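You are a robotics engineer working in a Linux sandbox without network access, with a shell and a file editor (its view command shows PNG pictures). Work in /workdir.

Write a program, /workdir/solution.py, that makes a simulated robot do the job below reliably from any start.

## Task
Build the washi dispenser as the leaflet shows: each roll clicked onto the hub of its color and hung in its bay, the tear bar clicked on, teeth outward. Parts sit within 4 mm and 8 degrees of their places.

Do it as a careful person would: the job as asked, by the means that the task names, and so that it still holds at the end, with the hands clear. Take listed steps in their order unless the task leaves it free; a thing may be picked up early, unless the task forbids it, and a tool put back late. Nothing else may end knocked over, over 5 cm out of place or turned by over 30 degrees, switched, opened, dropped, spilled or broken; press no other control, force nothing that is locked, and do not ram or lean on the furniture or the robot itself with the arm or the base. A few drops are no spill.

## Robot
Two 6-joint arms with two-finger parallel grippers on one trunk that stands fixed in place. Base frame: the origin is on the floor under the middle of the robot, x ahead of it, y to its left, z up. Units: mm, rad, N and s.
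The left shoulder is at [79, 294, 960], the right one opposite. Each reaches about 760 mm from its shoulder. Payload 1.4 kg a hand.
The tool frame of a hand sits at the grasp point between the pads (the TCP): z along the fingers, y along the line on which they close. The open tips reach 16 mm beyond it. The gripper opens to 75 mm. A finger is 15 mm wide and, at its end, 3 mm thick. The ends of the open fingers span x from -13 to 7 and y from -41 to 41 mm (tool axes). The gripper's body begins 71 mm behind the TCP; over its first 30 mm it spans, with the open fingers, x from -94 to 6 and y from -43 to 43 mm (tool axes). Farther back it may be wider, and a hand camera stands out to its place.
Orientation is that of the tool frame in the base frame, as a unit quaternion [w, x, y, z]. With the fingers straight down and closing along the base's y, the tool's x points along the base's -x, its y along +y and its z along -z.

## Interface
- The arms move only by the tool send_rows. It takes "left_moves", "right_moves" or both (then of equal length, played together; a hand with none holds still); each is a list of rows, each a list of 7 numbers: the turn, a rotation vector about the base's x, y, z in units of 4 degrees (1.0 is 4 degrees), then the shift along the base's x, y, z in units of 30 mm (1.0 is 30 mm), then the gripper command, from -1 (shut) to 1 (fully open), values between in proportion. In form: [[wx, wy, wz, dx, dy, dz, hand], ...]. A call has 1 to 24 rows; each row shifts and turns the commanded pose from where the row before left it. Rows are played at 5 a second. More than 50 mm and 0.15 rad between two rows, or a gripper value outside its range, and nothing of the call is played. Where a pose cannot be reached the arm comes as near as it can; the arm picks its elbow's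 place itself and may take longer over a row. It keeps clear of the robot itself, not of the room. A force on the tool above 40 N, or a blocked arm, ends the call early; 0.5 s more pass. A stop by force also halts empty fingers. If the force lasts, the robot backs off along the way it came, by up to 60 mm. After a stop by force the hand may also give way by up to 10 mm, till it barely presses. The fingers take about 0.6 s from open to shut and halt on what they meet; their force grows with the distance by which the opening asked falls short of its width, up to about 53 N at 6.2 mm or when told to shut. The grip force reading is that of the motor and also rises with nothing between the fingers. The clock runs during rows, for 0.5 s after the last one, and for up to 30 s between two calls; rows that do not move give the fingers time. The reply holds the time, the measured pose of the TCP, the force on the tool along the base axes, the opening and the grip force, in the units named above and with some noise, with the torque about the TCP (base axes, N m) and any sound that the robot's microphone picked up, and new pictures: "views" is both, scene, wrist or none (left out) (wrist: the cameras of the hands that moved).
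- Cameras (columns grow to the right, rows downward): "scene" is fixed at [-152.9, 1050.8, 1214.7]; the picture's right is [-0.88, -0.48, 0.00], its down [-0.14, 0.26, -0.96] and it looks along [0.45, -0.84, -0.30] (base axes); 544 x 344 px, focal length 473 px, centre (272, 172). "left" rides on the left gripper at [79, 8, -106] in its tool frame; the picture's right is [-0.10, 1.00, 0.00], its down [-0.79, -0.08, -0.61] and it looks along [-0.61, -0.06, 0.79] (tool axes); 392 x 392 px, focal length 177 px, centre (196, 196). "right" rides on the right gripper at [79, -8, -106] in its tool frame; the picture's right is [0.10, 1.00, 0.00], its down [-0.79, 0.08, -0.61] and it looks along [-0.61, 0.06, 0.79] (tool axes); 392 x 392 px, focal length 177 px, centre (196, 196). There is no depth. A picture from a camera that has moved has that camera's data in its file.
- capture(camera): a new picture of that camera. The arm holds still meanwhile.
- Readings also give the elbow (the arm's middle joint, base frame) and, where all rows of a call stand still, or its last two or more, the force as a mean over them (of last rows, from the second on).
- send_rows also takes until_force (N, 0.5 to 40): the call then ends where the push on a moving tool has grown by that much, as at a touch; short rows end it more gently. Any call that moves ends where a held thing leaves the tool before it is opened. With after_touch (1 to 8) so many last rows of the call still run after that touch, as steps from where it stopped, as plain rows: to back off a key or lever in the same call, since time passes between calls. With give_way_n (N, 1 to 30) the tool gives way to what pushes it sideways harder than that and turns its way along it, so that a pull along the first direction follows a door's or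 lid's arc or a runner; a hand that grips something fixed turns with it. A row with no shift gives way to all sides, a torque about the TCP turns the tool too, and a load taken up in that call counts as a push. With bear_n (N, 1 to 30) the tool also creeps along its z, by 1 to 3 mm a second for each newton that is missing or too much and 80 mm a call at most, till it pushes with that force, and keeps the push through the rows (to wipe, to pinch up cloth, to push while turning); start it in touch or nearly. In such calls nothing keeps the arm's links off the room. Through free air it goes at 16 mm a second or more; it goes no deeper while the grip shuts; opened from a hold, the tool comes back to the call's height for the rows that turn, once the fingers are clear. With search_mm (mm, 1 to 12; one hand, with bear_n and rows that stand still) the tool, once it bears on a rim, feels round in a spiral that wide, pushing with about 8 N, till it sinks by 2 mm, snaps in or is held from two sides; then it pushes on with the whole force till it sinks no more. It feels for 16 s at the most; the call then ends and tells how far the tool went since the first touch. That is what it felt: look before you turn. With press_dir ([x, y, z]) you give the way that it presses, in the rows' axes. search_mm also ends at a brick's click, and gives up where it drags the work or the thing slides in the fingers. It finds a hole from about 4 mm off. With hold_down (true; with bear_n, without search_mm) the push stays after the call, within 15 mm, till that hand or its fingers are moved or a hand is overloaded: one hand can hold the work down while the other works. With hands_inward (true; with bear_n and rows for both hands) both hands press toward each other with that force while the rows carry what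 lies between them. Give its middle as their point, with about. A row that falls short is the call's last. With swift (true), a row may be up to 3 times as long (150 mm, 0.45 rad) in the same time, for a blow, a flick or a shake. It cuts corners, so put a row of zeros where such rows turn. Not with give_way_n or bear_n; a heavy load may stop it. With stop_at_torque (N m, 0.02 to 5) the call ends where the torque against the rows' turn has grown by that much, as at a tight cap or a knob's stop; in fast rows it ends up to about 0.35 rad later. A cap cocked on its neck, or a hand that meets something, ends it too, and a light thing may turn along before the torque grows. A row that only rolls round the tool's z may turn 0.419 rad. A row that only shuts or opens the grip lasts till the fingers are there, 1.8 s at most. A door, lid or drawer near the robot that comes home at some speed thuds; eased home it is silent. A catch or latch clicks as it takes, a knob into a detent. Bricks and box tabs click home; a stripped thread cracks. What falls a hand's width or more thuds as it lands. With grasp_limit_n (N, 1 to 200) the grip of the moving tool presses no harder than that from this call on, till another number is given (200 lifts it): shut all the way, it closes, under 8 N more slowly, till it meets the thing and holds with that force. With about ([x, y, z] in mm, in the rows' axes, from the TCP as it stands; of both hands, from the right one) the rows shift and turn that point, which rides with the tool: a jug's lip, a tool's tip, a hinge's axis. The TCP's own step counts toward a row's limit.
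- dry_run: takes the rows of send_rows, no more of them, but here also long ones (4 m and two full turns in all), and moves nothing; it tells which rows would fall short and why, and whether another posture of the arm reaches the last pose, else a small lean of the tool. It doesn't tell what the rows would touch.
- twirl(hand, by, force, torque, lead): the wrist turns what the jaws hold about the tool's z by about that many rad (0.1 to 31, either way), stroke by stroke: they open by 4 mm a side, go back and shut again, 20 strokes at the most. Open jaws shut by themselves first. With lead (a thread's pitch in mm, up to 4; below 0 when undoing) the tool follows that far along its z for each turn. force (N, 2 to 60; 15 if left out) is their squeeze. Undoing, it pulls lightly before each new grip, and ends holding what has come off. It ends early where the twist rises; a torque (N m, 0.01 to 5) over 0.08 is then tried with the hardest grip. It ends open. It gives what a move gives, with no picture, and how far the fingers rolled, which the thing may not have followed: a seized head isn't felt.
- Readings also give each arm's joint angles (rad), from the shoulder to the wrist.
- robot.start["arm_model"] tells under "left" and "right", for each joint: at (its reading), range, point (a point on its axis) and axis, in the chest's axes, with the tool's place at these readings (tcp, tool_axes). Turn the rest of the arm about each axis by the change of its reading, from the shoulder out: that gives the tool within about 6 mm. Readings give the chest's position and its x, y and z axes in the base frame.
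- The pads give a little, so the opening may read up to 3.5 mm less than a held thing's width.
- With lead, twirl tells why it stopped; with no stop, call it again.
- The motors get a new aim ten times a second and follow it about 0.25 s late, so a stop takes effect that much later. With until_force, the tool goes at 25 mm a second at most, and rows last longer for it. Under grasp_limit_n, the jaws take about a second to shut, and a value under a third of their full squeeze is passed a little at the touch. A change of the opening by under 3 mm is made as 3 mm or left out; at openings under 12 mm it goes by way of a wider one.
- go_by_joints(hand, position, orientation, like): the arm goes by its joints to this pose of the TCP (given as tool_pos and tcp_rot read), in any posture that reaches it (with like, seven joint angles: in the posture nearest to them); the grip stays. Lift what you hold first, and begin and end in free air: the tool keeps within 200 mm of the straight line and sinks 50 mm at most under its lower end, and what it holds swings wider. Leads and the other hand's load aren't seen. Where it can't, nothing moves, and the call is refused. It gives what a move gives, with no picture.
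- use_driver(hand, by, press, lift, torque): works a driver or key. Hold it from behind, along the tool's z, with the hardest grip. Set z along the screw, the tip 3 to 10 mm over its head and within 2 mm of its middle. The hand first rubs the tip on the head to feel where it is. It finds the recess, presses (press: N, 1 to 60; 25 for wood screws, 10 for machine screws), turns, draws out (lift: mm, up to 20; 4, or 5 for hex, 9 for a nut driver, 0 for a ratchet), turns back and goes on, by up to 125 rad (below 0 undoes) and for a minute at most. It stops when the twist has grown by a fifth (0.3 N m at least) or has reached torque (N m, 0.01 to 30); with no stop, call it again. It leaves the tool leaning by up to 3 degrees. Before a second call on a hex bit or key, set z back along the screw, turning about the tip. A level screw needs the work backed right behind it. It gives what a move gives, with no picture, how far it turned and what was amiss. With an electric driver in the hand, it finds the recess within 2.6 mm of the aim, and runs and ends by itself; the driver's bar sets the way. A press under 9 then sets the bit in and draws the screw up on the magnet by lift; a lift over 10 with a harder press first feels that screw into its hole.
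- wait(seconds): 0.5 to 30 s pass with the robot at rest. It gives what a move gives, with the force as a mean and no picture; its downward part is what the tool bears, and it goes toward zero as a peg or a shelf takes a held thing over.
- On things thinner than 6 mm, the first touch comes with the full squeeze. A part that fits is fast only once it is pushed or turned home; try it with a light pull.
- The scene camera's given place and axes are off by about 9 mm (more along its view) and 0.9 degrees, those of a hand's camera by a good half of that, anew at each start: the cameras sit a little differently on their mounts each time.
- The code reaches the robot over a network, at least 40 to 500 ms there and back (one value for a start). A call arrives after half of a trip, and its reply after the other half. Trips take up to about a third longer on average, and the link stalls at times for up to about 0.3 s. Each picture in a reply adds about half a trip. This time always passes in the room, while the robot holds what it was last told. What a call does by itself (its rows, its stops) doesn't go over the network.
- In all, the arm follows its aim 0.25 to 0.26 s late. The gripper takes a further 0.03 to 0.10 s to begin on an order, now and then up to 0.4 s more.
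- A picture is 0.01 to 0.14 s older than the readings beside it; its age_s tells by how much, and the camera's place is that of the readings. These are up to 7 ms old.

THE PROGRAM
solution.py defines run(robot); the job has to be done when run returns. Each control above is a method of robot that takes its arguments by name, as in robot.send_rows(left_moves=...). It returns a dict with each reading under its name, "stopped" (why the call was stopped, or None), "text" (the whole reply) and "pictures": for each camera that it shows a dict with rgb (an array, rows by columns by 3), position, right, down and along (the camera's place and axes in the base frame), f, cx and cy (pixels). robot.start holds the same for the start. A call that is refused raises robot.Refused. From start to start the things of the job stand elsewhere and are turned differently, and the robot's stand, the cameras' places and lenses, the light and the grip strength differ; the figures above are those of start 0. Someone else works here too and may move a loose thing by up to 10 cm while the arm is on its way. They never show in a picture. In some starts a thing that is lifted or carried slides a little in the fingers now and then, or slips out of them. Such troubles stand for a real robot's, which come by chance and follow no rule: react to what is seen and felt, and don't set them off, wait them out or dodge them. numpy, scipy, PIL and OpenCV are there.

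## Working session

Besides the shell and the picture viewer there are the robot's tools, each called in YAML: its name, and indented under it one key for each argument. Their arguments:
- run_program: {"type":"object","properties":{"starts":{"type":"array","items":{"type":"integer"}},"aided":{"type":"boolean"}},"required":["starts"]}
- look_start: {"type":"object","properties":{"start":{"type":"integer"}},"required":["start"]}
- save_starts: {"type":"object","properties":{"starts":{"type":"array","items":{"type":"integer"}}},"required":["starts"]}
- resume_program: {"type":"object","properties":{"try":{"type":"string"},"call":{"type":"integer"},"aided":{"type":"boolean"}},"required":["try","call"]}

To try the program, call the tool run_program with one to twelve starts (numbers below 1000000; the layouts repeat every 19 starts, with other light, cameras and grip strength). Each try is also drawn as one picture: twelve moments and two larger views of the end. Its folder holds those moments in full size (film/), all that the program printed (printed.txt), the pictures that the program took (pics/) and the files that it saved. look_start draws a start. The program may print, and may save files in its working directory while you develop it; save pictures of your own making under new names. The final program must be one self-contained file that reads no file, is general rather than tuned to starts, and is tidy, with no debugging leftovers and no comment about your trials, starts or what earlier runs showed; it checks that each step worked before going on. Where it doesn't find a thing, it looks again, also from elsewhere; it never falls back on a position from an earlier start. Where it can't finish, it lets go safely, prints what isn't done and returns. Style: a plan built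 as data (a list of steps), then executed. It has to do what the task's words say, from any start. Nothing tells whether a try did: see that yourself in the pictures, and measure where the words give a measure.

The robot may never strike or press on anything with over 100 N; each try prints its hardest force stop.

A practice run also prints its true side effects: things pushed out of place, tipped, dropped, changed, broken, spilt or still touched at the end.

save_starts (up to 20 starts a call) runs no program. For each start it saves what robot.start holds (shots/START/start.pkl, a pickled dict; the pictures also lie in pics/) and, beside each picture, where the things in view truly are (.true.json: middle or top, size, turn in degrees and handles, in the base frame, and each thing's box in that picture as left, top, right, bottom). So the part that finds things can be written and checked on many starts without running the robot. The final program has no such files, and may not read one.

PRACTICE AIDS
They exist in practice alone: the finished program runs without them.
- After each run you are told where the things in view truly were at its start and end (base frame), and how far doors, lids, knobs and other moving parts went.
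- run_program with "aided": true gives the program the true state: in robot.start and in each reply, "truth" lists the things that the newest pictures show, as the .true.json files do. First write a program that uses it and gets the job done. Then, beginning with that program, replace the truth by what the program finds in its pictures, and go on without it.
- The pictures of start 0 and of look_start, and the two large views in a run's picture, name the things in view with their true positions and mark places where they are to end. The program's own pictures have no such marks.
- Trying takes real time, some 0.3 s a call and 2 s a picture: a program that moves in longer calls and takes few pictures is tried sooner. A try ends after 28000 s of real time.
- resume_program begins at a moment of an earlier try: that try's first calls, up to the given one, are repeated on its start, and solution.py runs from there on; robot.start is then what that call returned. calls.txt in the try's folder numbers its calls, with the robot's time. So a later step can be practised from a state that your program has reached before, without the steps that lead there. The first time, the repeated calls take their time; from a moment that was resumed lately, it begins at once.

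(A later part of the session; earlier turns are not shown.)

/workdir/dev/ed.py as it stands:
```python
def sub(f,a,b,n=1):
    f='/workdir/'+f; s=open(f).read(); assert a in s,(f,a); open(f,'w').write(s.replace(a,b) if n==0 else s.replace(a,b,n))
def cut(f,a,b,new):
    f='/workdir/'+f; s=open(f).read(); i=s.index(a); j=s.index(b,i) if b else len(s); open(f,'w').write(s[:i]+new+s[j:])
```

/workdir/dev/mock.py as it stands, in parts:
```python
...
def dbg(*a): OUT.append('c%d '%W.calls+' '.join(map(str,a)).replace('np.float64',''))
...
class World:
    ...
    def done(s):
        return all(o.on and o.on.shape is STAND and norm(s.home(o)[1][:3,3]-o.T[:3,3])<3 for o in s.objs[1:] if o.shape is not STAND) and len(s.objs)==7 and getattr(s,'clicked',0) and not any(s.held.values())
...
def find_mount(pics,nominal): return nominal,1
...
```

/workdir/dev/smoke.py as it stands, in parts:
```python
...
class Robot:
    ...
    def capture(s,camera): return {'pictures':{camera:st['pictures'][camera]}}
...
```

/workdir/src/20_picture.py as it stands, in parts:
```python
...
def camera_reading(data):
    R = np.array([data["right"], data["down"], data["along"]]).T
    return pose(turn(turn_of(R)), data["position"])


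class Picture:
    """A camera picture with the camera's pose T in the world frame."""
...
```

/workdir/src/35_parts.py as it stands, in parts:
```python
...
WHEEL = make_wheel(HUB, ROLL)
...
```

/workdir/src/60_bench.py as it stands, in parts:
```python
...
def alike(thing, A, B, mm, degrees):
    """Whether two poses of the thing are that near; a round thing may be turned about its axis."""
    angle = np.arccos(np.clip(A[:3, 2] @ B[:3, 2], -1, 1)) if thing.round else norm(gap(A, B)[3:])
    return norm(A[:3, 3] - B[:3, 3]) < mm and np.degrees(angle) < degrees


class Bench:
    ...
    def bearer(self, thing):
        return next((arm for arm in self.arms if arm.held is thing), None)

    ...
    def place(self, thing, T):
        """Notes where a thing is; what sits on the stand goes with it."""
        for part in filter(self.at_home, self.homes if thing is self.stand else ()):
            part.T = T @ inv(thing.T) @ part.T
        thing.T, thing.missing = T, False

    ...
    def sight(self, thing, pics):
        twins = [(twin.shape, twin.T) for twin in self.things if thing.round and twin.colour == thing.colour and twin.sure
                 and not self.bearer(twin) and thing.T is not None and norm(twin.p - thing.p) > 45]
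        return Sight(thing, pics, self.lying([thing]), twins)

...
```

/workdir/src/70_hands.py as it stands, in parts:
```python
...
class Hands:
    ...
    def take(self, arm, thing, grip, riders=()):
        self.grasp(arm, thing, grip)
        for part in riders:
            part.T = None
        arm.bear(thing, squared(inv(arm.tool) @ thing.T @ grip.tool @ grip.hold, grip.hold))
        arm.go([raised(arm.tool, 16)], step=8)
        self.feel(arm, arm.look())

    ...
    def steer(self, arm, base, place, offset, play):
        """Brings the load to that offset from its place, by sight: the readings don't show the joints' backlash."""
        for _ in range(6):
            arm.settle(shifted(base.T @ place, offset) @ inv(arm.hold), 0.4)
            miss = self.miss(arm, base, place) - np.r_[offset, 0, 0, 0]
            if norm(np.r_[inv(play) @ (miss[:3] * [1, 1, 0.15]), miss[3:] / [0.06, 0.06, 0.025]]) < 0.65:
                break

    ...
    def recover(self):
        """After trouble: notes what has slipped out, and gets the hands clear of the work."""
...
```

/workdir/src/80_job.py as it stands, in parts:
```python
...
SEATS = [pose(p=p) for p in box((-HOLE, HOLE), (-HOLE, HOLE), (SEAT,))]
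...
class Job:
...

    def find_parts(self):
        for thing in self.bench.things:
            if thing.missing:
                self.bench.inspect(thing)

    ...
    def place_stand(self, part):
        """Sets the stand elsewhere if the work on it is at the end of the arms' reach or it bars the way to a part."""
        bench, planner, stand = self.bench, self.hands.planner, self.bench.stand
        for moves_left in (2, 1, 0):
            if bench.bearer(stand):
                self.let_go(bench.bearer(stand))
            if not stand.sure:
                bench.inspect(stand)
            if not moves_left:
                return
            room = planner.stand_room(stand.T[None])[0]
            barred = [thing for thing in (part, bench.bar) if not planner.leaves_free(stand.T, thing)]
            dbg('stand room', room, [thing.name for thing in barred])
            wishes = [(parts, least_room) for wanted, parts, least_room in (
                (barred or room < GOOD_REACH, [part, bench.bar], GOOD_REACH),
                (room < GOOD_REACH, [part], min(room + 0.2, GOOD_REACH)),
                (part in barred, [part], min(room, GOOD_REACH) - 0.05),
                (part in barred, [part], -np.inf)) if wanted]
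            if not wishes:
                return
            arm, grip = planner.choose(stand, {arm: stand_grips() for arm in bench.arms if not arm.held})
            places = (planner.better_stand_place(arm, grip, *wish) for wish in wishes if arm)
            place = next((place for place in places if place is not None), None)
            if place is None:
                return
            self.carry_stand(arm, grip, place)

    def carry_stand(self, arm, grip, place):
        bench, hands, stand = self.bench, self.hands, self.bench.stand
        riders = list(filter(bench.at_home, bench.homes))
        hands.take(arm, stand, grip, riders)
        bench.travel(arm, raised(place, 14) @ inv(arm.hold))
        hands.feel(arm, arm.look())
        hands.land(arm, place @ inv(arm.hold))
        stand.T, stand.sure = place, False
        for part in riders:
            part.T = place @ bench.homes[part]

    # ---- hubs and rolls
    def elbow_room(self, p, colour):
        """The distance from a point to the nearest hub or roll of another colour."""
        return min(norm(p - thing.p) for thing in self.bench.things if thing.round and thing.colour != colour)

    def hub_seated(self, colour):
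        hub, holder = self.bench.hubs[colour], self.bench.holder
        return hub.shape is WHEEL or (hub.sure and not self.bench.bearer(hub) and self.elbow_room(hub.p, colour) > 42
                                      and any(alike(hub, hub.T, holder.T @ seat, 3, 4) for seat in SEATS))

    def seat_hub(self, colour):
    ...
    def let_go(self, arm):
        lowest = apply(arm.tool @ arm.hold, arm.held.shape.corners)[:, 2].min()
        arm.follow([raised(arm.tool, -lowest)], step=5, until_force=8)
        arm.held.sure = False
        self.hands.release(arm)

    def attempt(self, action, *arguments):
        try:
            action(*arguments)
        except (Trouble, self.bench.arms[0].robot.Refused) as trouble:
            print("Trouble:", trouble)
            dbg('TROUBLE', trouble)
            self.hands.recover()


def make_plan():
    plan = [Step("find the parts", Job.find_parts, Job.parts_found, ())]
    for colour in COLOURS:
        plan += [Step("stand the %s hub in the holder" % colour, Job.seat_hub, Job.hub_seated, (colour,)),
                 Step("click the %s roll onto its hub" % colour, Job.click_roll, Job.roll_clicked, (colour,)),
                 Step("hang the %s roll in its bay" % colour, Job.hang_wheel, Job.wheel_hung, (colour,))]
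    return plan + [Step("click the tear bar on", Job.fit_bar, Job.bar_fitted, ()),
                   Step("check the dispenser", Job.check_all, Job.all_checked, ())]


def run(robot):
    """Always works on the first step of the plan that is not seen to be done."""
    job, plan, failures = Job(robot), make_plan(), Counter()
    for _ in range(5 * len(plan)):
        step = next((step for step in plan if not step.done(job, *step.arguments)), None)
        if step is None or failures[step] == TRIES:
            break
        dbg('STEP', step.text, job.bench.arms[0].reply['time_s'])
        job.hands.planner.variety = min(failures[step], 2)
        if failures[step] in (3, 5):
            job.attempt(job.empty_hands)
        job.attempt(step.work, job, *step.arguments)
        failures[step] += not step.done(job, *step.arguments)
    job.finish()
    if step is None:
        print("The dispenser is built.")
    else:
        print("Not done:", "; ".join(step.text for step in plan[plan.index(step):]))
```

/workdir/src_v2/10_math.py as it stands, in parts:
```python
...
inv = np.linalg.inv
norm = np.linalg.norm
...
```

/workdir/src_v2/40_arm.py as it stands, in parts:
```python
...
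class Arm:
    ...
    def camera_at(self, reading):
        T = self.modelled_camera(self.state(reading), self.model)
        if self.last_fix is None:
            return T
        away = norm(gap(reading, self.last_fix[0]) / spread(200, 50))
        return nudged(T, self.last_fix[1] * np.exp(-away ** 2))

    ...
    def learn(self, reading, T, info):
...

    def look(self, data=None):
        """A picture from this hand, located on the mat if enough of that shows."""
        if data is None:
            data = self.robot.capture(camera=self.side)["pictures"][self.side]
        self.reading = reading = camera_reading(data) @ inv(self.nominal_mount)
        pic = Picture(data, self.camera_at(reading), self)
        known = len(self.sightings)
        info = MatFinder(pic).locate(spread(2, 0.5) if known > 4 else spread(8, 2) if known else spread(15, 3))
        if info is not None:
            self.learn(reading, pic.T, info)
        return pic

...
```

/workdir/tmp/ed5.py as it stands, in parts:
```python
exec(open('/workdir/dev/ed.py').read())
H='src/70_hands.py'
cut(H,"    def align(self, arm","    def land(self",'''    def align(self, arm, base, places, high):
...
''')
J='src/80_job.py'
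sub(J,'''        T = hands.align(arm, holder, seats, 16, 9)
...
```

```bash
cd /workdir && cp -r src src_v3 && python3 - <<'EOF'
exec(open('/workdir/dev/ed.py').read())
print(open('/workdir/dev/ed.py').read())
EOF
grep -n "nominal_mount\|\.look(" src/*.py dev/mock.py | grep -v "arm.look()\|taker.look()\|giver.look()"; cat src/30_shapes.py src/35_parts.py
```

```text
def sub(f,a,b,n=1):
    f='/workdir/'+f; s=open(f).read(); assert a in s,(f,a); open(f,'w').write(s.replace(a,b) if n==0 else s.replace(a,b,n))
def cut(f,a,b,new):
    f='/workdir/'+f; s=open(f).read(); i=s.index(a); j=s.index(b,i) if b else len(s); open(f,'w').write(s[:i]+new+s[j:])

src/40_arm.py:27:        self.mount = self.nominal_mount = inv(self.command) @ camera_reading(first)
src/40_arm.py:28:        self.mount = find_mount([Picture(first, None, self)], self.nominal_mount)[0]
src/40_arm.py:111:        self.reading = reading = camera_reading(data) @ inv(self.nominal_mount)


# ---------------------------------------------------------------- shapes

def box(xs, ys, zs):
    return np.array(list(itertools.product(xs, ys, zs)), float)


def prism(profile, xs):
    return np.array([(x, y, z) for x in xs for y, z in profile], float)


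def rectangle(ys, zs):
    return [(ys[0], zs[0]), (ys[1], zs[0]), (ys[1], zs[1]), (ys[0], zs[1])]


def line(a, b, step=3.0):
    """Rows of a point and a direction along a straight edge."""
    a, b = np.array(a, float), np.array(b, float)
    t = np.linspace(0, 1, max(1, int(norm(b - a) / step)) + 2)[1:-1, None]
    return np.c_[a + t * (b - a), np.tile(unit(b - a), (len(t), 1))]


def prism_lines(profile, xs):
    sides = list(zip(profile, profile[1:] + profile[:1]))
    return ([line((x, *a), (x, *b)) for x in xs for a, b in sides]
            + [line((xs[0], *a), (xs[1], *a)) for a in profile])


def circle(r, z, centre=(0, 0), count=None):
    a = np.linspace(0, 2 * np.pi, count or max(12, int(2.5 * r)), endpoint=False)
    return np.c_[centre[0] + r * np.cos(a), centre[1] + r * np.sin(a), z + 0 * a, -np.sin(a), np.cos(a), 0 * a]


def lathe(*circles):
    return np.vstack([circle(r, z, count=16)[:, :3] for r, z in circles])


def ring(radii, zs):
    corners = np.array([circle(r, z, count=16)[:, :3] for r in radii for z in zs])
    return [np.r_[corners[:, i], corners[:, i - 1]] for i in range(16)]


class Shape:
    """Convex blocks, the edges that show on them, and round walls (radius, foot, top) about z."""

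    def __init__(self, blocks, edges=(), walls=()):
        self.blocks, self.walls = blocks, walls
        self.edges = np.vstack([np.zeros((0, 6)), *edges])
        faces = [np.unique(ConvexHull(b).equations.round(4), axis=0) for b in blocks]
        self.faces = np.array([np.resize(f, (max(map(len, faces)), 4)) for f in faces], np.float32)
        self.corners = np.vstack(blocks)
        self.bounds = np.array([self.corners.min(0), self.corners.max(0)])

    def skin(self):
        """Points all over the blocks' edges, for finding how near the shape comes to another."""
        points = [self.corners]
        for block in self.blocks:
            for i, j in {tuple(sorted(pair)) for f in ConvexHull(block).simplices for pair in itertools.combinations(f, 2)}:
                length = norm(block[i] - block[j])
                if length > 8:
                    points.append(line(block[i], block[j], 6 if length < 45 else 18)[:, :3])
        points = np.vstack(points)
        return points[np.unique((points / 4).round(), axis=0, return_index=True)[1]]

    def heights(self, P):
        flat = self.faces.reshape(-1, 4)
        return (np.asarray(P, np.float32) @ flat[:, :3].T + flat[:, 3]).reshape(-1, *self.faces.shape[:2])

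    def distance(self, P):
        """At most the distance of each point from the shape; below zero inside."""
        d = np.maximum(self.bounds[0] - P, P - self.bounds[1]).max(-1)
        near = d < 25
        d[near] = np.maximum(d[near], self.heights(P[near]).max(2).min(1))
        return d

    def between(self, P, eye):
        """A quick test whether the shape can be in the way at all."""
        return bool(((np.maximum(P.max(0), eye) > self.bounds[0]) & (np.minimum(P.min(0), eye) < self.bounds[1])).all())

    def meets(self, A, B, grow=0.0):
        """At what share of each straight way from A to B the shape is first met; two if it never is."""
        start, end = self.heights(A) - grow, self.heights(B) - grow
        t = start / np.where(start == end, 1e-9, start - end)
        enter = np.where(start > end, t, 0).max(2).clip(0)
        leave = np.where(start <= end, np.where(start == end, -start * 1e9, t), 1).min(2).clip(None, 1)
        return np.where(enter < leave, enter, 2).min(1)

    def hides(self, P, eye, grow=-0.4):
        return self.meets(P, eye, grow) < 1

    def outline(self, eye):
        """The edges that show from the eye."""
        edges = [self.edges]
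        for r, foot, top in self.walls:
            for sign in (-1, 1):
                a = np.arctan2(eye[1], eye[0]) + sign * np.arccos(min(1, r / (norm(eye[:2]) + 1e-6)))
                edges.append(line((r * np.cos(a), r * np.sin(a), foot), (r * np.cos(a), r * np.sin(a), top), 2))
        edges = np.vstack(edges)
        return edges[~self.hides(edges[:, :3], eye)]

    def paint(self, pic, T):
        mask = np.zeros(pic.size[::-1], np.uint8)
        for block in self.blocks:
            W = apply(T, block)
            if ((W - pic.eye) @ pic.T[:3, 2]).min() > 10:
                cv2.fillConvexPoly(mask, cv2.convexHull((pic.project(W) * 8).round().astype(np.int32)), 1, shift=3)
        return mask > 0


TIP = 16.0
FINGER = [(TIP, -6.9, 5.8, 2.8), (-10, -30.3, 5.6, 7.5), (-40, -57.4, 5.9, 19.7), (-71, -94, 6, 28)]


@functools.lru_cache(None)
def fingers(opening):
    """Both fingers in the tool frame; FINGER lists a finger's z, back, front and thickness."""
    blocks, edges = [], []
    for s in (-1, 1):
        cuts = [box((back, front), (s * (opening / 2 + 0.05 * (TIP - z) - 0.1), s * (opening / 2 + thick)), (z,))
                for z, back, front, thick in FINGER]
        blocks += [np.r_[a, b] for a, b in zip(cuts, cuts[1:])]
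        edges += [line(cuts[0][0], cuts[0][2], 5), line(cuts[0][0], cuts[1][0]), line(cuts[0][3], cuts[1][3]),
                  line(cuts[1][0], (cuts[1][0] + cuts[2][0]) / 2), line(cuts[1][3], cuts[2][3])]
    return Shape(blocks, edges)


@functools.lru_cache(None)
def hand(opening):
    """The fingers with the gripper's body, the wrist, and the camera on its stick."""
    wide = max(45, opening / 2 + 30)
    return Shape(fingers(opening).blocks + [
        box((-94, 6), (-wide, wide), (-100, -71)), box((-88, 0), (-42, 42), (-190, -100)),
        box((62, 96), (-24, 24), (-128, -92)), box((0, 70), (-15, 15), (-150, -115))])


# ---------------------------------------------------------------- fitting shapes to pictures

Fit = namedtuple("Fit", "T support info")


def find_edges(pic, uv, N, reach, colour):
    """For each pixel, how far along its normal the likeliest edge (of that colour) lies, and how strong it is."""
    t = np.arange(-reach - 2, reach + 2.1, 0.5)
    Q = uv[:, None] + t[:, None] * N[:, None]
    along = (N[:, ::-1] * [-1, 1])[:, None]
    profile = read_at(pic.tone, np.array([Q - along, Q, Q + along]), cv2.INTER_CUBIC).mean(0)
    slope = norm(gaussian_filter1d(profile, 0.9, axis=1, order=1), axis=2)
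    slope /= np.sqrt(profile.mean((1, 2)) + 0.03)[:, None]
    a, b, c = slope[:, 2:-4], slope[:, 3:-3], slope[:, 4:-2]
    peaks = b * (b >= a) * (b > c)
    if colour:
        peaks = np.minimum(peaks, 0.1) * read_at(pic.nearness(colour), Q[:, 3:-3]) + 0.02 * peaks
    best = np.arange(len(uv)), (np.sqrt(peaks) * np.exp(-0.5 * (t[3:-3] / reach) ** 2)).argmax(1)
    a, b, c = a[best], b[best], c[best]
    offset = t[3:-3][best[1]] + 0.25 * np.clip((a - c) / np.minimum(a - 2 * b + c, -1e-9), -1, 1)
    return offset, np.clip((peaks[best] - 0.01) / 0.05, 0, 1)


def edge_rows(pic, edges, T, reach, colour=None):
    """Per edge point: how a nudge of T moves it across itself in the picture, its miss, its edge's strength,
    and its share, which is small where the points crowd."""
    W = apply(T, edges[:, :3])
    uv = pic.project(W)
    N = unit(pic.project(W + 0.1 * edges[:, 3:] @ T[:3, :3].T) - uv)[:, ::-1] * [-1, 1]
    depth = (W - pic.eye) @ pic.T[:3, 2]
    seen = pic.inside(uv, 4) & (depth > 15)
    if not seen.any():
        return np.zeros((0, 9))
    W, uv, N, depth = W[seen], uv[seen], N[seen], depth[seen]
    G = np.c_[N * pic.f, -(N * (uv - pic.c)).sum(1)] @ pic.T[:3, :3].T / depth[:, None]
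    share = 1 / np.maximum(0, 1 - cdist(uv, uv) / 2.5).sum(1)
    return np.c_[G, np.cross(W - T[:3, 3], G), np.transpose(find_edges(pic, uv, N, reach, colour)), share]


def fit(outline, T, pics, doubt, reaches=(3, 2, 1.5, 1, 1), guess=None, colour=None):
    """Moves T, within about doubt of the guess, till the edges that outline(pic, T) gives meet the pictures'."""
    guess = T if guess is None else guess
    prior = np.diag(doubt ** -2.0) if doubt.ndim == 1 else inv(doubt)
    for reach in reaches:
        rows = np.vstack([edge_rows(pic, outline(pic, T), T, reach, colour) for pic in pics])
        if len(rows) < 12:
            return Fit(T, 0.0, prior)
        J, (miss, strength, share) = rows[:, :6], rows[:, 6:].T
        trust = 10 * share * min(1, 40 * len(pics) / share.sum())
        step = np.zeros(6)
        for scale in (reach, reach / 2, reach / 3, reach / 3):
            w = trust * strength / (1 + ((miss - J @ step) / scale) ** 2) ** 2
            info = J.T @ (J * w[:, None]) + prior
            step = np.linalg.solve(info, J.T @ (w * miss) - prior @ gap(T, guess))
        T = nudged(T, step)
    return Fit(T, np.average(strength / (1 + ((miss - J @ step) / 0.6) ** 2), weights=share), info)


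def find_mount(pics, nominal):
    """The camera's true pose in the tool frame, from the fingers' outline in its pictures."""
    pics = [pic.placed(nominal) for pic in pics]

    def outline(pic, T):
        return fingers(round(pic.width)).edges

    shifts = box(np.arange(-16, 17), np.arange(-16, 17), (0,))[:, :2]
    grown = np.arange(0.86, 1.15, 0.02)
    contrast = 0
    for pic in pics:
        level = np.log(pic.soft.sum(2) + 40)
        edges = outline(pic, None)
        uv = pic.project(edges[:, :3])
        N = unit(pic.project(edges[:, :3] + 0.1 * edges[:, 3:]) - uv)[:, ::-1] * [-1, 1]
        N *= np.sign(N[:, :1] * edges[:, 1:2] * (np.abs(edges[:, 1:2]) - pic.width / 2 - 2.5))
        Q = (uv - pic.c) * grown[:, None, None, None] + pic.c + shifts[:, None]
        contrast += np.clip(read_at(level, Q + 2 * N) - read_at(level, Q - 2 * N), -0.5, 0.5).mean(2)
    size, shift = np.unravel_index(np.argmax(contrast), contrast.shape)
    reach = norm(nominal[:3, 3] - TIP * Z) / grown[size]
    T = pose(p=nominal[:3, :3] @ np.r_[shifts[shift] * reach / pics[0].f, reach * (1 - grown[size])])
    found = fit(outline, T, pics, spread(6, 0.5), guess=np.eye(4))
    return inv(found.T) @ nominal, found.support


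# ---------------------------------------------------------------- the parts

BAY_PITCH, DIVIDER_TOP = 31.0, 52.0
AXLE = np.array([0.0, 10.0, 40.0])      # of a hung hub, in the stand's frame
RAIL = np.array([0.0, -42.0, 32.0])     # middle of the rail's top, between its pegs
PEG = 50.0
HOLDER_TOP, HOLE = 8.5, 40.0
SEAT = HOLDER_TOP + 9.5                 # height of a hub's middle in the holder


def make_hub(drum=14.1, flange=18.5, face=12.2, shoulder=7.3, top=9.6, stub=2.9):
    blocks = [lathe((flange, -9.5), (flange, -7.5)), lathe((drum, -7.5), (drum, shoulder), (face, top)),
              lathe((stub, -14.5), (stub, 14.5))]
    rims = [(flange, -9.5), (flange, -7.5), (drum, -7.5), (drum, shoulder), (face, top), (stub, 14.5), (stub, -14.5)]
    return Shape(blocks, [circle(r, z) for r, z in rims],
                 [(drum, -7.5, shoulder), (stub, top, 14.5), (stub, -14.5, -9.5)])


def make_roll(outer=22.05, core=14.3, half=7.5):
    return Shape(ring((core, outer), (-half, half)), [circle(r, z) for r in (core, outer) for z in (-half, half)],
                 [(outer, -half, half)])


def make_wheel(hub, roll):
    return Shape(hub.blocks + [lathe((22, -7.5), (22, 7.5))], [hub.edges, roll.edges], hub.walls + roll.walls)


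def make_bar(length=67.0, back=7.0, front=-5.8, teeth=-10.2, height=8.3, hole=2.6, peg=PEG):
    body = rectangle((front, back), (0, height))
    edges = prism_lines(body, (-length, length)) + [line((-length, teeth, height), (length, teeth, height))]
    blade = box((-length, length), (teeth, front), (height - 1, height))
    return Shape([prism(body, (-length, length)), blade], edges + [circle(hole, height, (x, 0)) for x in (-peg, peg)])


def make_stand():
    base, rail = rectangle((-50, 50), (4, 14)), rectangle((RAIL[1] - 7, RAIL[1] + 7), (14, RAIL[2]))
    blocks = [prism(base, (-71, 71)), prism(rail, (-67, 67))]
    edges = prism_lines(base, (-71, 71)) + prism_lines(rail, (-67, 67))
    half = [(33.8, 14), (18, DIVIDER_TOP), (6.9, DIVIDER_TOP), (4, 47), (4, 36)]
    left, right = ([(AXLE[1] + s * y, z) for y, z in half] for s in (-1, 1))
    for x in BAY_PITCH * np.arange(-2, 3):
        xs = (x - 5, x + 5)
        blocks += [prism(side + [(side[-1][0], 14)], xs) for side in (left, right)]
        blocks.append(box(xs, (AXLE[1] - 6, AXLE[1] + 6), (10, 36)))
        edges += prism_lines(left + right[::-1], xs)
    return Shape(blocks + [box((-60, 60), (-40, 40), (0, 4))], edges)


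def make_holder(half=66.0, top=HOLDER_TOP, hole=4.0, apart=HOLE):
    plate = rectangle((-half, half), (0, top))
    holes = [circle(hole, top, c[:2], 24) for c in box((-apart, apart), (-apart, apart), (0,))]
    return Shape([prism(plate, (-half, half))], prism_lines(plate, (-half, half)) + holes)


HUB, ROLL, BAR, STAND, HOLDER = make_hub(), make_roll(), make_bar(), make_stand(), make_holder()
WHEEL = make_wheel(HUB, ROLL)
OFF_COLOUR = {BAR: Shape([box((-68, 68), (-11, -3.5), (-1, 9))]),       # the blade and its shade
              ROLL: Shape([lathe((16.8, -8), (16.8, 8))]),              # the card core
              WHEEL: Shape(ring((13.8, 16.8), (7, 8)))}
DISPENSER = Shape(STAND.blocks + [prism(circle(22, 0, AXLE[1:], 12)[:, :2], (-57, 57))])
```

```bash
cd /workdir && cat src/50_scene.py
```

```text
# ---------------------------------------------------------------- finding things

CELL = 3.0
FIELD = np.dstack(np.meshgrid(np.arange(-240, 241, CELL), np.arange(-420, 421, CELL), indexing="ij"))
LYING = np.array([30, 30, 0.05, 1e-4, 1e-4, 0.5])     # doubt of a thing known to lie flat
ANYHOW = np.array([30, 30, 10, 0.5, 0.5, 0.5])
FLIP = pose(about(X, 180))


class Thing:
    def __init__(self, name, colour, shape):
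        self.name, self.colour, self.shape = name, colour, shape
        self.T = None           # its pose in the world, once it has been seen
        self.sure = False       # whether the pictures since have borne that pose out
        self.missing = True     # whether it has to be looked for before the work goes on

    @property
    def p(self):
        return self.T[:3, 3]

    @property
    def round(self):
        return self.shape in (HUB, ROLL, WHEEL)


def field_at(z):
    return np.dstack([FIELD, np.full(FIELD.shape[:2], z)])


@functools.lru_cache(None)
def template(shape, yaw, z):
    """The shape's cut at height z as positive weights, with a negative rim around it."""
    reach = np.arange(-30, 31) * CELL if shape in (STAND, BAR, HOLDER) else np.arange(-11, 12) * CELL
    d = shape.distance(box(reach, reach, (z,)) @ about(Z, yaw)).reshape(len(reach), -1)
    inside, rim = d < 0, (d > 3) & (d < 12)
    return (inside / inside.sum() - 0.5 * rim / rim.sum()).astype(np.float32)


class Sight:
    """Finds one thing in a set of pictures.

    Others are the shapes, with poses, that may hide it; twins are those of its colour that it must not be taken for."""

    def __init__(self, thing, pics, others, twins=()):
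        self.thing, self.shape, self.pics, self.others, self.twins = thing, thing.shape, pics, others, list(twins)

    def in_hand(self, pic):
        load = [(pic.held.shape, pic.tool @ pic.hold)] if pic.held not in (None, self.thing) else []
        return [(fingers(round(pic.width)), pic.tool)] + load

    def outline(self, pic, T):
        edges = self.shape.outline(apply(inv(T), pic.eye))
        W = apply(T, edges[:, :3])
        seen = pic.project(W)[:, 1] < 250
        for shape, place in self.others + self.in_hand(pic):
            eye, P = apply(inv(place), pic.eye), apply(inv(place), W[seen])
            if len(P) and shape.between(P, eye):
                seen[seen] = ~shape.hides(P, eye, -0.4 if shape in (STAND, HOLDER) else 1.2)
        return edges[seen]

    def open_view(self, pic):
        view = ~np.any([shape.paint(pic, T) for shape, T in self.in_hand(pic) + self.twins], 0)
        view[250:] = False
        return cv2.erode(view.astype(np.uint8), np.ones((5, 5))) > 0

    def votes(self, z):
        """How well the pictures agree that the thing's colour is there, over the table at height z."""
        total, count = 0, 0.3
        for pic in self.pics:
            colour = pic.mask(self.thing.colour).astype(np.float32)
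            if self.thing.colour == "wood":
                ground = pic.on_plane(pic.pixels())[..., :2]
                colour *= 0.35 + 0.65 * (np.abs(ground) < MAT).all(2)
            W = field_at(z)
            uv = pic.project(W)
            seen = read_at(self.open_view(pic).astype(np.float32), uv) * pic.inside(uv)
            seen *= np.minimum(1, 300 / norm(W - pic.eye, axis=2)) ** 3
            total, count = total + seen * read_at(colour, uv), count + seen
        votes = (total / count).astype(np.float32)
        if self.shape is STAND:
            for shape, place in self.others:
                if shape is HOLDER:
                    votes[shape.distance(apply(inv(place), field_at(5))) < 3] *= 0.35
        return votes

    def spots(self, count):
        """The likeliest rough poses."""
        cuts, heights, yaws = {
            HUB: ((-8.5, 0, 7), (14.5, 22, 37), (0,)), ROLL: ((6,), (7.5, 22), (0,)), WHEEL: ((0,), (14.5, 22, 40, 60), (0,)),
            BAR: ((7,), (0, 32), range(0, 180, 3)), STAND: ((11, 28, 47), (0,), range(0, 360, 5)),
            HOLDER: ((8,), (0,), range(-45, 45, 3))}[self.shape]
        votes = functools.lru_cache(None)(self.votes)
        layers = list(itertools.product(heights, yaws))
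        scores = np.array([sum(cv2.filter2D(votes(z + cut), -1, template(self.shape, yaw, cut)) for cut in cuts)
                           for z, yaw in layers]) / len(cuts)
        found = []
        while len(found) < count and scores.max() > 0.12:
            layer, i, j = np.unravel_index(scores.argmax(), scores.shape)
            found.append(pose(about(Z, layers[layer][1]), [*FIELD[i, j], layers[layer][0]]))
            scores[:, norm(FIELD - FIELD[i, j], axis=2) < (25 if self.thing.round else 8)] = 0
        return found

    def overlap(self, T):
        """How well the thing's silhouette at T and its colour's area cover each other, where nothing hides them."""
        both, either, whole = 0, 1, 0
        for pic in self.pics:
            body = self.shape.paint(pic, T)
            near = (cv2.dilate(body.astype(np.uint8), np.ones((9, 9))) > 0) & self.open_view(pic)
            uv = np.argwhere(near)[::1 + near.sum() // 1500, ::-1]
            if not len(uv):
                continue
            ends = pic.eye + 900 * pic.rays(uv)
            depth = self.shape.meets(apply(inv(T), pic.eye), apply(inv(T), ends))
            inside, shows = depth < 1, np.ones(len(uv), bool)
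            colour, rgb = pic.mask(self.thing.colour)[uv[:, 1], uv[:, 0]], pic.soft[uv[:, 1], uv[:, 0]]
            if self.shape in OFF_COLOUR:
                shows = OFF_COLOUR[self.shape].distance(apply(inv(T), pic.eye + depth[:, None] * (ends - pic.eye))) > 0
                shows &= colour | (rgb.min(1) < 0.62 * rgb.max(1))      # not the pale print on the tape
            for shape, place in self.others:
                covered = shape.paint(pic, place)[uv[:, 1], uv[:, 0]] & shows
                if covered.any():
                    theirs = shape.meets(apply(inv(place), pic.eye), apply(inv(place), ends[covered]), 0.7)
                    behind = (shape in (STAND, HOLDER)) != (self.thing.colour == "wood")
                    shows[covered] = np.where(inside[covered], theirs > depth[covered] - 0.002, behind or theirs > 1)
            weight = near.sum() / len(uv)
            both += weight * (shows & colour & inside).sum()
            either += weight * (shows & (colour | inside)).sum()
            whole += weight * inside.sum()
        return both / max(either, whole / 4)

    def best_pictures(self, T):
        pics = [pic for pic in self.pics if pic.inside(pic.project(T[:3, 3]), -30)]
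        return sorted(pics, key=lambda pic: -len(self.outline(pic, T)) / norm(pic.eye - T[:3, 3]))[:3]

    def refine(self, T, doubt, reaches=(4, 3, 2, 1.5, 1, 1)):
        """The fitted pose and its quality, from 0 to 1."""
        pics = self.best_pictures(T)
        if not pics:
            return T, 0.0
        found = fit(self.outline, T, pics, doubt, reaches, colour=self.thing.round and self.thing.colour)
        return found.T, np.sqrt(found.support * Sight(self.thing, pics, self.others, self.twins).overlap(found.T))

    def refine_near(self, T):
        """The same for a pose that is about right."""
        return self.refine(T, (LYING if T[2, 2] > 0.9999 else ANYHOW) * [0.1, 0.1, 0.2, 0.15, 0.15, 0.1])

    def whiteness(self, T):
        """How much brighter the bar's blade shows than the same strip behind its back."""
        strips = [apply(T, line((-60, y, 8.5), (60, y, 8.5))[:, :3]) for y in (-8.2, 9.2)]
        return sum(np.median(np.subtract(*(read_at(pic.soft, pic.project(P)).min(1) for P in strips)))
                   for pic in self.best_pictures(T))

    def refine_at_rest(self, T):
        """Tries the ways in which the thing may lie near T, the usual ones first."""
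        p = T[:3, 3]
        if not self.thing.round:
            asides = (-4, 0, 4) if self.shape is BAR else (0,)
            tries = [self.refine(T @ pose(about(Z, a), Y * aside), LYING) for a in (0, 180) for aside in asides]
            if self.shape is BAR:
                T = max(tries, key=lambda found: found[1] + np.clip(self.whiteness(found[0]) / 500, -0.3, 0.3))[0]
                tries = [self.refine(T @ pose(p=X * along), LYING) for along in range(-15, 16, 5)]
            return max(tries, key=lambda found: found[1])
        floor = -self.shape.bounds[0, 2]
        levels = (floor, floor + HOLDER_TOP) if self.shape is ROLL else (floor, SEAT, floor + HOLDER_TOP)
        flat = max((self.refine(pose(p=[*p[:2], z]), LYING) for z in levels), key=lambda found: found[1])
        best = flat[0], flat[1] + 0.03
        for tilts, enough in (((0, 18), 1 if self.shape is HUB else 0.6), ((55, 90, 125, 162), 0.65)):
            if best[1] < enough:
                axes = [about(Z, a) @ about(Y, tilt) @ Z for tilt in tilts for a in range(0, 360, {0: 360, 90: 30}.get(tilt, 60))]
                middle = best[0][:3, 3] if best[1] > 0.55 else p
                best = max([best] + [self.refine(with_axis(axis, middle), ANYHOW) for axis in axes], key=lambda found: found[1])
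        return best

    def search(self):
        """The best pose and its quality, looking everywhere."""
        spots, best = self.spots(3) if self.pics else [], (None, 0.0)
        if self.thing.round:
            tries = sorted(((*self.refine(spot, ANYHOW), spot) for spot in spots), key=lambda found: -found[1])
            spots = [T if quality > 0.55 else spot for T, quality, spot in tries if quality > 0.2]
        for spot in spots:
            if best[1] < 0.62 or not self.thing.round:
                best = max(best, self.refine_at_rest(spot), key=lambda found: found[1])
        T, quality = best
        return T @ FLIP if quality and self.shape is ROLL and T[2, 2] < 0 else T, quality
```

```bash
cd /workdir && python3 - <<'EOF'
exec(open('/workdir/dev/ed.py').read())
f='src/40_arm.py'
sub(f,'''        self.mount = self.nominal_mount = inv(self.command) @ camera_reading(first)
        self.mount = find_mount([Picture(first, None, self)], self.nominal_mount)[0]
''','''        self.mount = inv(self.reading) @ camera_reading(first)
        self.mount = find_mount([Picture(first, None, self)], self.mount)[0]
''')
cut(f,'    def look(self, data=None):','        known = len(self.sightings)','''    def look(self):
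        """A picture from this hand, located on the mat if enough of that shows."""
        data = self.robot.capture(camera=self.side)["pictures"][self.side]
        pic = Picture(data, self.camera_at(self.reading), self)
''')
sub(f,'self.learn(reading, pic.T, info)','self.learn(self.reading, pic.T, info)')
f='src/70_hands.py'
sub(f,'"""Brings the load to that offset from its place, by sight: the readings don\'t show the joints\' backlash."""','"""Brings the load to that offset from its place, checking by sight."""')
sub(f,'''            part.T = None
''','''            part.T, part.missing = None, True
''')
f='src/80_job.py'
sub(f,'''    def find_parts(self):
        for thing''','''    def find_parts(self):
        if self.bench.bearer(self.bench.stand):
            self.let_go(self.bench.bearer(self.bench.stand))
        for thing''')
sub(f,'''            if bench.bearer(stand):
                self.let_go(bench.bearer(stand))
''','''            if bench.bearer(stand):
                self.let_go(bench.bearer(stand))
''')
sub(f,'''            part.T = place @ bench.homes[part]
''','''            bench.place(part, place @ bench.homes[part])
''')
sub(f,'''        return min(norm(p - thing.p) for thing in self.bench.things if thing.round and thing.colour != colour)
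''','''        return min((norm(p - thing.p) for thing in self.bench.things
                    if thing.round and thing.colour != colour and thing.T is not None), default=np.inf)
''')
sub(f,'''        return hub.shape is WHEEL or (hub.sure and not self.bench.bearer(hub) and self.elbow_room(hub.p, colour) > 42
                                      and any(alike(hub, hub.T, holder.T @ seat, 3, 4) for seat in SEATS))
''','''        if hub.shape is WHEEL:
            return True
        if holder.missing or not hub.sure or self.bench.bearer(hub):
            return False
        return self.elbow_room(hub.p, colour) > 42 and any(alike(hub, hub.T, holder.T @ seat, 3, 4) for seat in SEATS)
''')
cut(f,'    def attempt(self, action','def make_plan','''    def attempt(self, action, *arguments):
        """Whatever goes wrong in the action, the hands get clear of the work and the plan can go on."""
        try:
            action(*arguments)
        except Exception as trouble:
            print("Trouble:", trouble)
            dbg('TROUBLE', trouble, *([] if isinstance(trouble, Trouble) else ['BUG', __import__('traceback').format_exc()]))
            self.hands.recover()


''')
cut(f,'    if step is None:\n        print("The dispenser','','''    undone = [step.text for step in plan if not step.done(job, *step.arguments)]
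    print("Not done: " + "; ".join(undone) if undone else "The dispenser is built.")
''')
EOF
sed -n 1,189p dev/mock.py
```

```text
# kinematic stand-in for the robot with perfect perception: tests the planning logic only
import os; os.environ['OMP_NUM_THREADS']='1'; os.environ['OPENBLAS_NUM_THREADS']='1'
exec(open('/workdir/dev/lg.py').read())
cv2.setNumThreads(1)
import json,time,traceback,io,contextlib
OUT=[]
def dbg(*a): OUT.append('c%d '%W.calls+' '.join(map(str,a)).replace('np.float64',''))
def truth_of(s):
    tr={}
    for f in glob.glob(f'/workdir/shots/{s}/pics/*.true.json'):
        for t in json.load(open(f))['things']: tr[t['name']]=t
    return tr
class Obj:
    def __init__(s,name,colour,shape,T): s.name,s.colour,s.shape,s.T=name,colour,shape,T; s.on=None
class World:
    class Refused(Exception): pass
    def __init__(s,layout,seed,jitter=0,moves=0,slides=0,drops=0):
        s.rng=rng=np.random.default_rng(seed); s.start=pickle.load(open(f'/workdir/shots/{layout}/start.pkl','rb')); tr=truth_of(layout)
        M=tr.get('blue work mat') or dict(yaw=-90,centre=list(rough_mat_place(s.start)))
        s.place=pose(about(Z,M['yaw']+90),list(M['centre'][:2])+[748]); s.calls=0; s.hits=[]; s.events=[]
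        s.objs=[Obj('holder','wood',HOLDER,pose(p=[40,205,0]))]; todo=[]
        for name,tn,colour,shape,area in [('stand','dispenser stand','wood',STAND,((-50,80),(-60,60))),('tear bar','tear bar','red',BAR,((120,150),(-220,0)))]+[(c+' hub',c+' hub',c,HUB,((-120,100),(50,320))) for c in COLOURS]+[(c+' roll',c+' washi roll',c,ROLL,((-130,100),(-310,50))) for c in COLOURS]:
            o=Obj(name,colour,shape,None)
            if tn in tr and not jitter:
                c=np.array(tr[tn]['centre']); 
                if shape in (STAND,BAR): c[2]=748
                o.T=inv(s.place)@pose(about(Z,tr[tn]['yaw']),c); s.objs.append(o)
                if shape is HUB: o.T[2,3]=max(o.T[2,3],14.5)
            else: todo.append((o,area))
        for o,area in todo:
            while True:
                yaw=rng.choice([-90,90])+rng.uniform(-12,12) if o.shape is BAR else rng.uniform(-180,180)
                o.T=pose(about(Z,yaw),[rng.uniform(*area[0]),rng.uniform(*area[1]),-o.shape.bounds[0,2]])
                if s.free(o,o.T,20): break
            if o.shape is HUB and rng.random()<.3: o.T=s.tilted(o.T)
            s.objs.append(o)
        s.cmd={}; s.tool={}; s.open={}; s.held={}; s.chain={}
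        for side in ('left','right'):
            w,x,y,z=s.start[side+'_tcp_rot']; s.cmd[side]=s.tool[side]=pose(Rotation.from_quat([x,y,z,w]).as_matrix(),s.start[side+'_tool_pos']); s.open[side]=75.; s.held[side]=None; s.chain[side]=Chain(s.start,side)
        s.when={k:set(rng.integers(25,450,n)) for k,n in (('move',moves),('slide',slides),('drop',drops))}; s.due=[]
    def tilted(s,T):
        R=about(Z,s.rng.uniform(0,360))@about(Y,18); return pose(R,[*T[:2,3],-(HUB.corners@R.T)[:,2].min()])
    def free(s,o,T,gap_):
        P=apply(T,o.shape.skin)
        return (np.abs(P[:,:2])<MAT).all() and all(q.shape.distance(apply(inv(q.T),P)).min()>gap_ and o.shape.distance(apply(inv(T)@q.T,q.shape.skin)).min()>gap_ for q in s.objs if q is not o and not q.on)
    def get(s,thing): return next((o for o in s.objs if o.colour==thing.colour and (o.shape is thing.shape or {o.shape,thing.shape}=={HUB,WHEEL} and thing.shape is HUB and 0)),None)
    def put(s,o,T):
        for q in s.objs:
            if q.on is o: q.T=T@inv(o.T)@q.T
        o.T=T
    def home(s,o):
        st=s.objs[[q.name for q in s.objs].index('stand')]
        return st,st.T@(pose(p=RAIL) if o.shape is BAR else pose(about(Y,90),AXLE+X*BAY_PITCH*(COLOURS.index(o.colour)-1.5)))
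    def support(s,o,T):
        "lowest z of the origin, and what it rests on"
        H=s.objs[0]
        if o.shape in (HUB,WHEEL) and T[2,2]>.98 and any(norm((H.T@k)[:2,3]-T[:2,3])<1.5 for k in SEATS): return SEAT,H
        if o.shape is ROLL:
            for q in s.objs:
                if q.shape is HUB and norm(q.T[:2,3]-T[:2,3])<2 and abs(T[2,2])>.99: return q.T[2,3],q
        if o.shape in (BAR,WHEEL):
            st,Hm=s.home(o)
            if norm(Hm[:2,3]-T[:2,3])<2.5 and abs(Hm[:3,2]@T[:3,2])>.99: return Hm[2,3],st
        return T[2,3]-apply(T,o.shape.corners)[:,2].min(),None
    def rest(s,o):
        z,on=s.support(o,o.T); T=o.T.copy()
        if T[2,3]-z>13: s.hits.append(f'c{s.calls} {o.name} let go {T[2,3]-z:.0f} high')
        T[2,3]=z
        if on is None and T[2,2]>.9: T=pose(about(Z,heading(T[:3,0])),[*T[:2,3],-o.shape.bounds[0,2]])
        if on and on.shape is STAND: T[:3,3]=s.home(o)[1][:3,3]; o.on=on
        s.put(o,T)
    def close(s,side,T):
        for o in s.objs:
            P=apply(inv(T)@o.T,o.shape.skin); m=None
            G=box(np.arange(-16,6,2.),np.arange(-s.open[side]/2,s.open[side]/2+.1,.5),np.arange(-6,16.1,.7)); G=G[G[:,0]>-7-(16-G[:,2])*.9]
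            inside=G[o.shape.distance(apply(inv(o.T)@T,G))<0]
            if len(inside) and o.shape is not HOLDER:
                hold=inv(T)@o.T
                if o.shape is BAR:
                    a=np.arcsin(np.clip(hold[1,0],-1,1)); up=hold[:3,2]; c=inside.mean(0)
                    R=min((turn(up*k*a) for k in (1,-1)),key=lambda R:abs((R@hold[:3,0])[1])); hold=pose(R,c-R@c)@hold
                    inside=G[o.shape.distance(apply(inv(hold),G))<0]
                hold[1,3]-=(inside[:,1].max()+inside[:,1].min())/2
                other='left' if side=='right' else 'right'
                s.held[side]=(o,hold); s.open[side]=max(np.ptp(inside[:,1])-.7,6.1); o.on=None; return
        s.open[side]=0.
    def event(s,side):
        for k in s.when:
            if s.calls in s.when[k]: s.due.append(k)
        h=s.held[side]; rng=s.rng
        for k in list(s.due):
            if k=='move' and s.tool[side][2,3]>748+70:
                c=[o for o in s.objs[1:] if not o.on and not any(v and v[0] is o for v in s.held.values()) and o.T[2,3]<17]
                if not c: continue
                o=min(c,key=lambda o:norm(apply(s.place,o.T[:3,3])-s.tool[side][:3,3])*rng.uniform(.5,2))
                for _ in range(50):
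                    a=rng.uniform(0,7); T=nudged(o.T,np.r_[np.array([np.cos(a),np.sin(a),0])*rng.uniform(40,100),0,0,rng.uniform(-.3,.3)])
                    if s.free(o,T,15) and all(hand(75).distance(apply(inv(t)@s.place@T,o.shape.skin)).min()>24 for t in s.tool.values()): s.put(o,T); s.events.append(f'c{s.calls} move {o.name}'); dbg('EVENT',s.events[-1]); break
                s.due.remove(k)
            elif k!='move' and h and sum(bool(v) for v in s.held.values())==1 and apply(h[0].T,h[0].shape.corners)[:,2].min()>12 and s.support(h[0],h[0].T)[1] is None:
                o=h[0]; s.due.remove(k); s.events.append(f'c{s.calls} {k} {o.name}')
                if k=='slide':
                    d=-s.tool[side][2,:3]*[1,0,1]*rng.uniform(2,5); s.held[side]=(o,nudged(h[1],np.r_[d,0,rng.uniform(-.12,.12)*(o.shape is not STAND),0]))
                else:
                    for n in range(500):
                        R=about(Z,heading(o.T[:3,0])+rng.normal()*10); how=''
                        if o.shape in (HUB,WHEEL,ROLL): t=rng.choice({HUB:[0,18,18,75,155],WHEEL:[0,15,90,165],ROLL:[0,0,90]}[o.shape]); R=about(Z,rng.uniform(0,360))@about(Y,t); how=t
                        T=pose(R,[*(o.T[:2,3]+rng.normal(size=2)*(15+n/3)),-(o.shape.corners@R.T)[:,2].min()])
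                        if s.free(o,T,2): break
                    s.put(o,T); s.held[side]=None; s.open[side]=0.; s.events[-1]+=f' {how}'; dbg('EVENT',s.events[-1]); return 'the held thing left the tool'
                dbg('EVENT',s.events[-1])
    def send_rows(s,views=None,until_force=None,**kw):
        (key,rows),=kw.items(); side=key.split('_')[0]; other='left' if side=='right' else 'right'; s.calls+=1; reply={'stopped':None,'time_s':s.calls}
        assert 1<=len(rows)<=24
        for r in rows:
            d=np.r_[np.array(r[3:6])*30,np.radians(np.array(r[:3])*4)]; assert norm(d[:3])<=50 and norm(d[3:])<=.15
            C=nudged(s.cmd[side],d); want=(r[6]+1)*37.5
            q,room=s.chain[side].inverse(C[None]); lim=np.minimum(q-s.chain[side].limits[:,0],s.chain[side].limits[:,1]-q).min()
            if lim<-.02 or room[0]<-.2: reply[side+' hand out of reach']='%.2f %.2f'%(lim,room[0]); s.hits.append(f'c{s.calls} reach'); s.cmd[side]=s.tool[side]; break
            s.cmd[side]=C; T=inv(s.place)@C; h=s.held[side]; on=None
            if h and want>s.open[side]+1:
                s.held[side]=None
                if not (s.held[other] and s.held[other][0] is h[0]): s.rest(h[0])
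                h=None
            if not h:
                if want==0 and s.open[side]>0: s.close(side,T); h=s.held[side]
                else: s.open[side]=want
            if h:
                o=h[0]; z,on=s.support(o,T@h[1]); deep=z-(T@h[1])[2,3]; T=raised(T,max(0,deep)); s.put(o,T@h[1])
                if deep>7 and on and o.shape is ROLL: s.objs.remove(o); on.shape=WHEEL; s.held[side]=h=(on,inv(T)@on.T); reply['heard']='snap'; on=s.objs[0]
                if deep>7 and on and o.shape is BAR and not getattr(s,'clicked',0): s.clicked=1; reply['heard']='snap'
            s.tool[side]=s.place@T
            for pts,mine in [(apply(T,hand(round(s.open[side])).skin),0)]+([(apply(h[0].T,h[0].shape.skin),1)] if h else []):
                if not mine and pts[:,2].min()<-2: s.hits.append(f'c{s.calls} table')
                for o in s.objs:
                    if h and (o is h[0] or mine and o.shape is HOLDER and h[0].shape in (HUB,WHEEL) and h[0].T[2,3]>13 or o.on is h[0] or mine and (o is on or o.on and on is o.on) or o is on and on.shape is HUB) or norm(o.T[:3,3]-T[:3,3])>260: continue
                    dd=o.shape.distance(apply(inv(o.T),pts)).min()
                    if dd<-2: s.hits.append(f'c{s.calls} {"load" if mine else "hand"}-{o.name} {dd:.0f}')
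                if not mine and hand(round(s.open[other])).distance(apply(inv(s.tool[other])@s.place,pts)).min()<-1: s.hits.append(f'c{s.calls} hands')
        else: reply['stopped']=s.event(side)
        for a in s.tool:
            x,y,z,w=Rotation.from_matrix(s.tool[a][:3,:3]).as_quat(); reply.update({a+'_tcp_rot':[w,x,y,z],a+'_tool_pos':s.tool[a][:3,3],a+'_width':s.open[a],a+'_wrist_force':[0,0,0],a+'_grip_force':0})
        if reply['stopped']: s.cmd[side]=s.tool[side]
        return reply
    def done(s):
        return all(o.on and o.on.shape is STAND and norm(s.home(o)[1][:3,3]-o.T[:3,3])<3 for o in s.objs[1:] if o.shape is not STAND) and len(s.objs)==7 and getattr(s,'clicked',0) and not any(s.held.values())
BLANK=dict(rgb=np.zeros((4,4,3),np.uint8),f=177,cx=196,cy=196)
def look(arm,data=None):
    W.calls+=1; pic=Picture(BLANK,arm.tool@arm.mount,arm); pic.size=np.array([392,392]); pic.located=True; pic.world=pic.T; return pic
Arm.look=look
def seen(sg,like=None):
    o=W.get(sg.thing)
    for pic in sg.pics if o else ():
        T=pic.T@inv(pic.world)@o.T; uv=pic.project(T[:3,3])
        if pic.inside(uv,-20) and uv[1]<270 and 0<(T[:3,3]-pic.eye)@pic.T[:3,2]<450:
            if sg.thing.round:
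                if like is None: like=with_axis(T[:3,2],T[:3,3]) if T[2,2]<.9999 else pose()
                if o.shape is ROLL and like[:3,2]@T[:3,2]<0: T=T@FLIP
                a=np.cross(like[:3,2],T[:3,2]); T=pose(turn(unit(a)*np.arctan2(norm(a),like[:3,2]@T[:3,2]))@like[:3,:3],T[:3,3])
            if T[2,2]>.9999 and np.allclose(pic.T,pic.world): T=pose(about(Z,heading(T[:3,0])),T[:3,3])
            return T
def refine(sg,T,doubt,*a,**k):
    S=seen(sg,T); return (S,.8) if S is not None and alike(sg.thing,S,T,6,12) else (T,0.)
def search(sg):
    S=seen(sg); return (S,.8) if S is not None else (None,0.)
def overlap(sg,T):
    o=W.get(sg.thing); return .9 if o and norm(o.T[:3,3]-T[:3,3])<10 else 0.
Sight.refine,Sight.search,Sight.overlap=refine,search,overlap
def find_mount(pics,nominal): return nominal,1
_rough=rough_mat_place; _bi=Bench.__init__
def binit(b,robot):
    global B; _bi(b,robot); B=b
    for a in b.arms: a.mat_place=W.place
Bench.__init__=binit
def trial(layout,seed=0,**kw):
    global W; del OUT[:]; W=World(layout,seed,**kw); t=time.time(); err=''
    with contextlib.redirect_stdout(io.StringIO()):
        try: run(W)
        except Exception: err=traceback.format_exc(); OUT.append(err); err=err[-400:]
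    open(f'/workdir/tmp/mock/{layout}_{seed}.txt','w').write('\n'.join(OUT))
    tr=Counter(l.split('TROUBLE ')[1] for l in OUT if 'TROUBLE' in l); hits=list({h.split(' ',1)[1].rsplit(' -',1)[0]:h for h in W.hits}.values())
    return ' '.join(map(str,[layout,seed,'OK' if W.done() else 'FAIL',W.calls,'%ds'%(time.time()-t),'st%d'%sum('stand to' in l for l in OUT),*[x for x in (W.events,dict(tr),hits[:4],err) if x]]))
if __name__=='__main__':
    os.makedirs('/workdir/tmp/mock',exist_ok=True)
    jobs=eval(sys.argv[1]); kw=eval('dict(%s)'%(sys.argv[2] if len(sys.argv)>2 else ''))
    def one(j): return trial(j%19,j,**kw)
    import multiprocessing as mp
    with mp.Pool(2) as pool:
        for r in pool.imap(one,jobs): print(r,flush=True)
```

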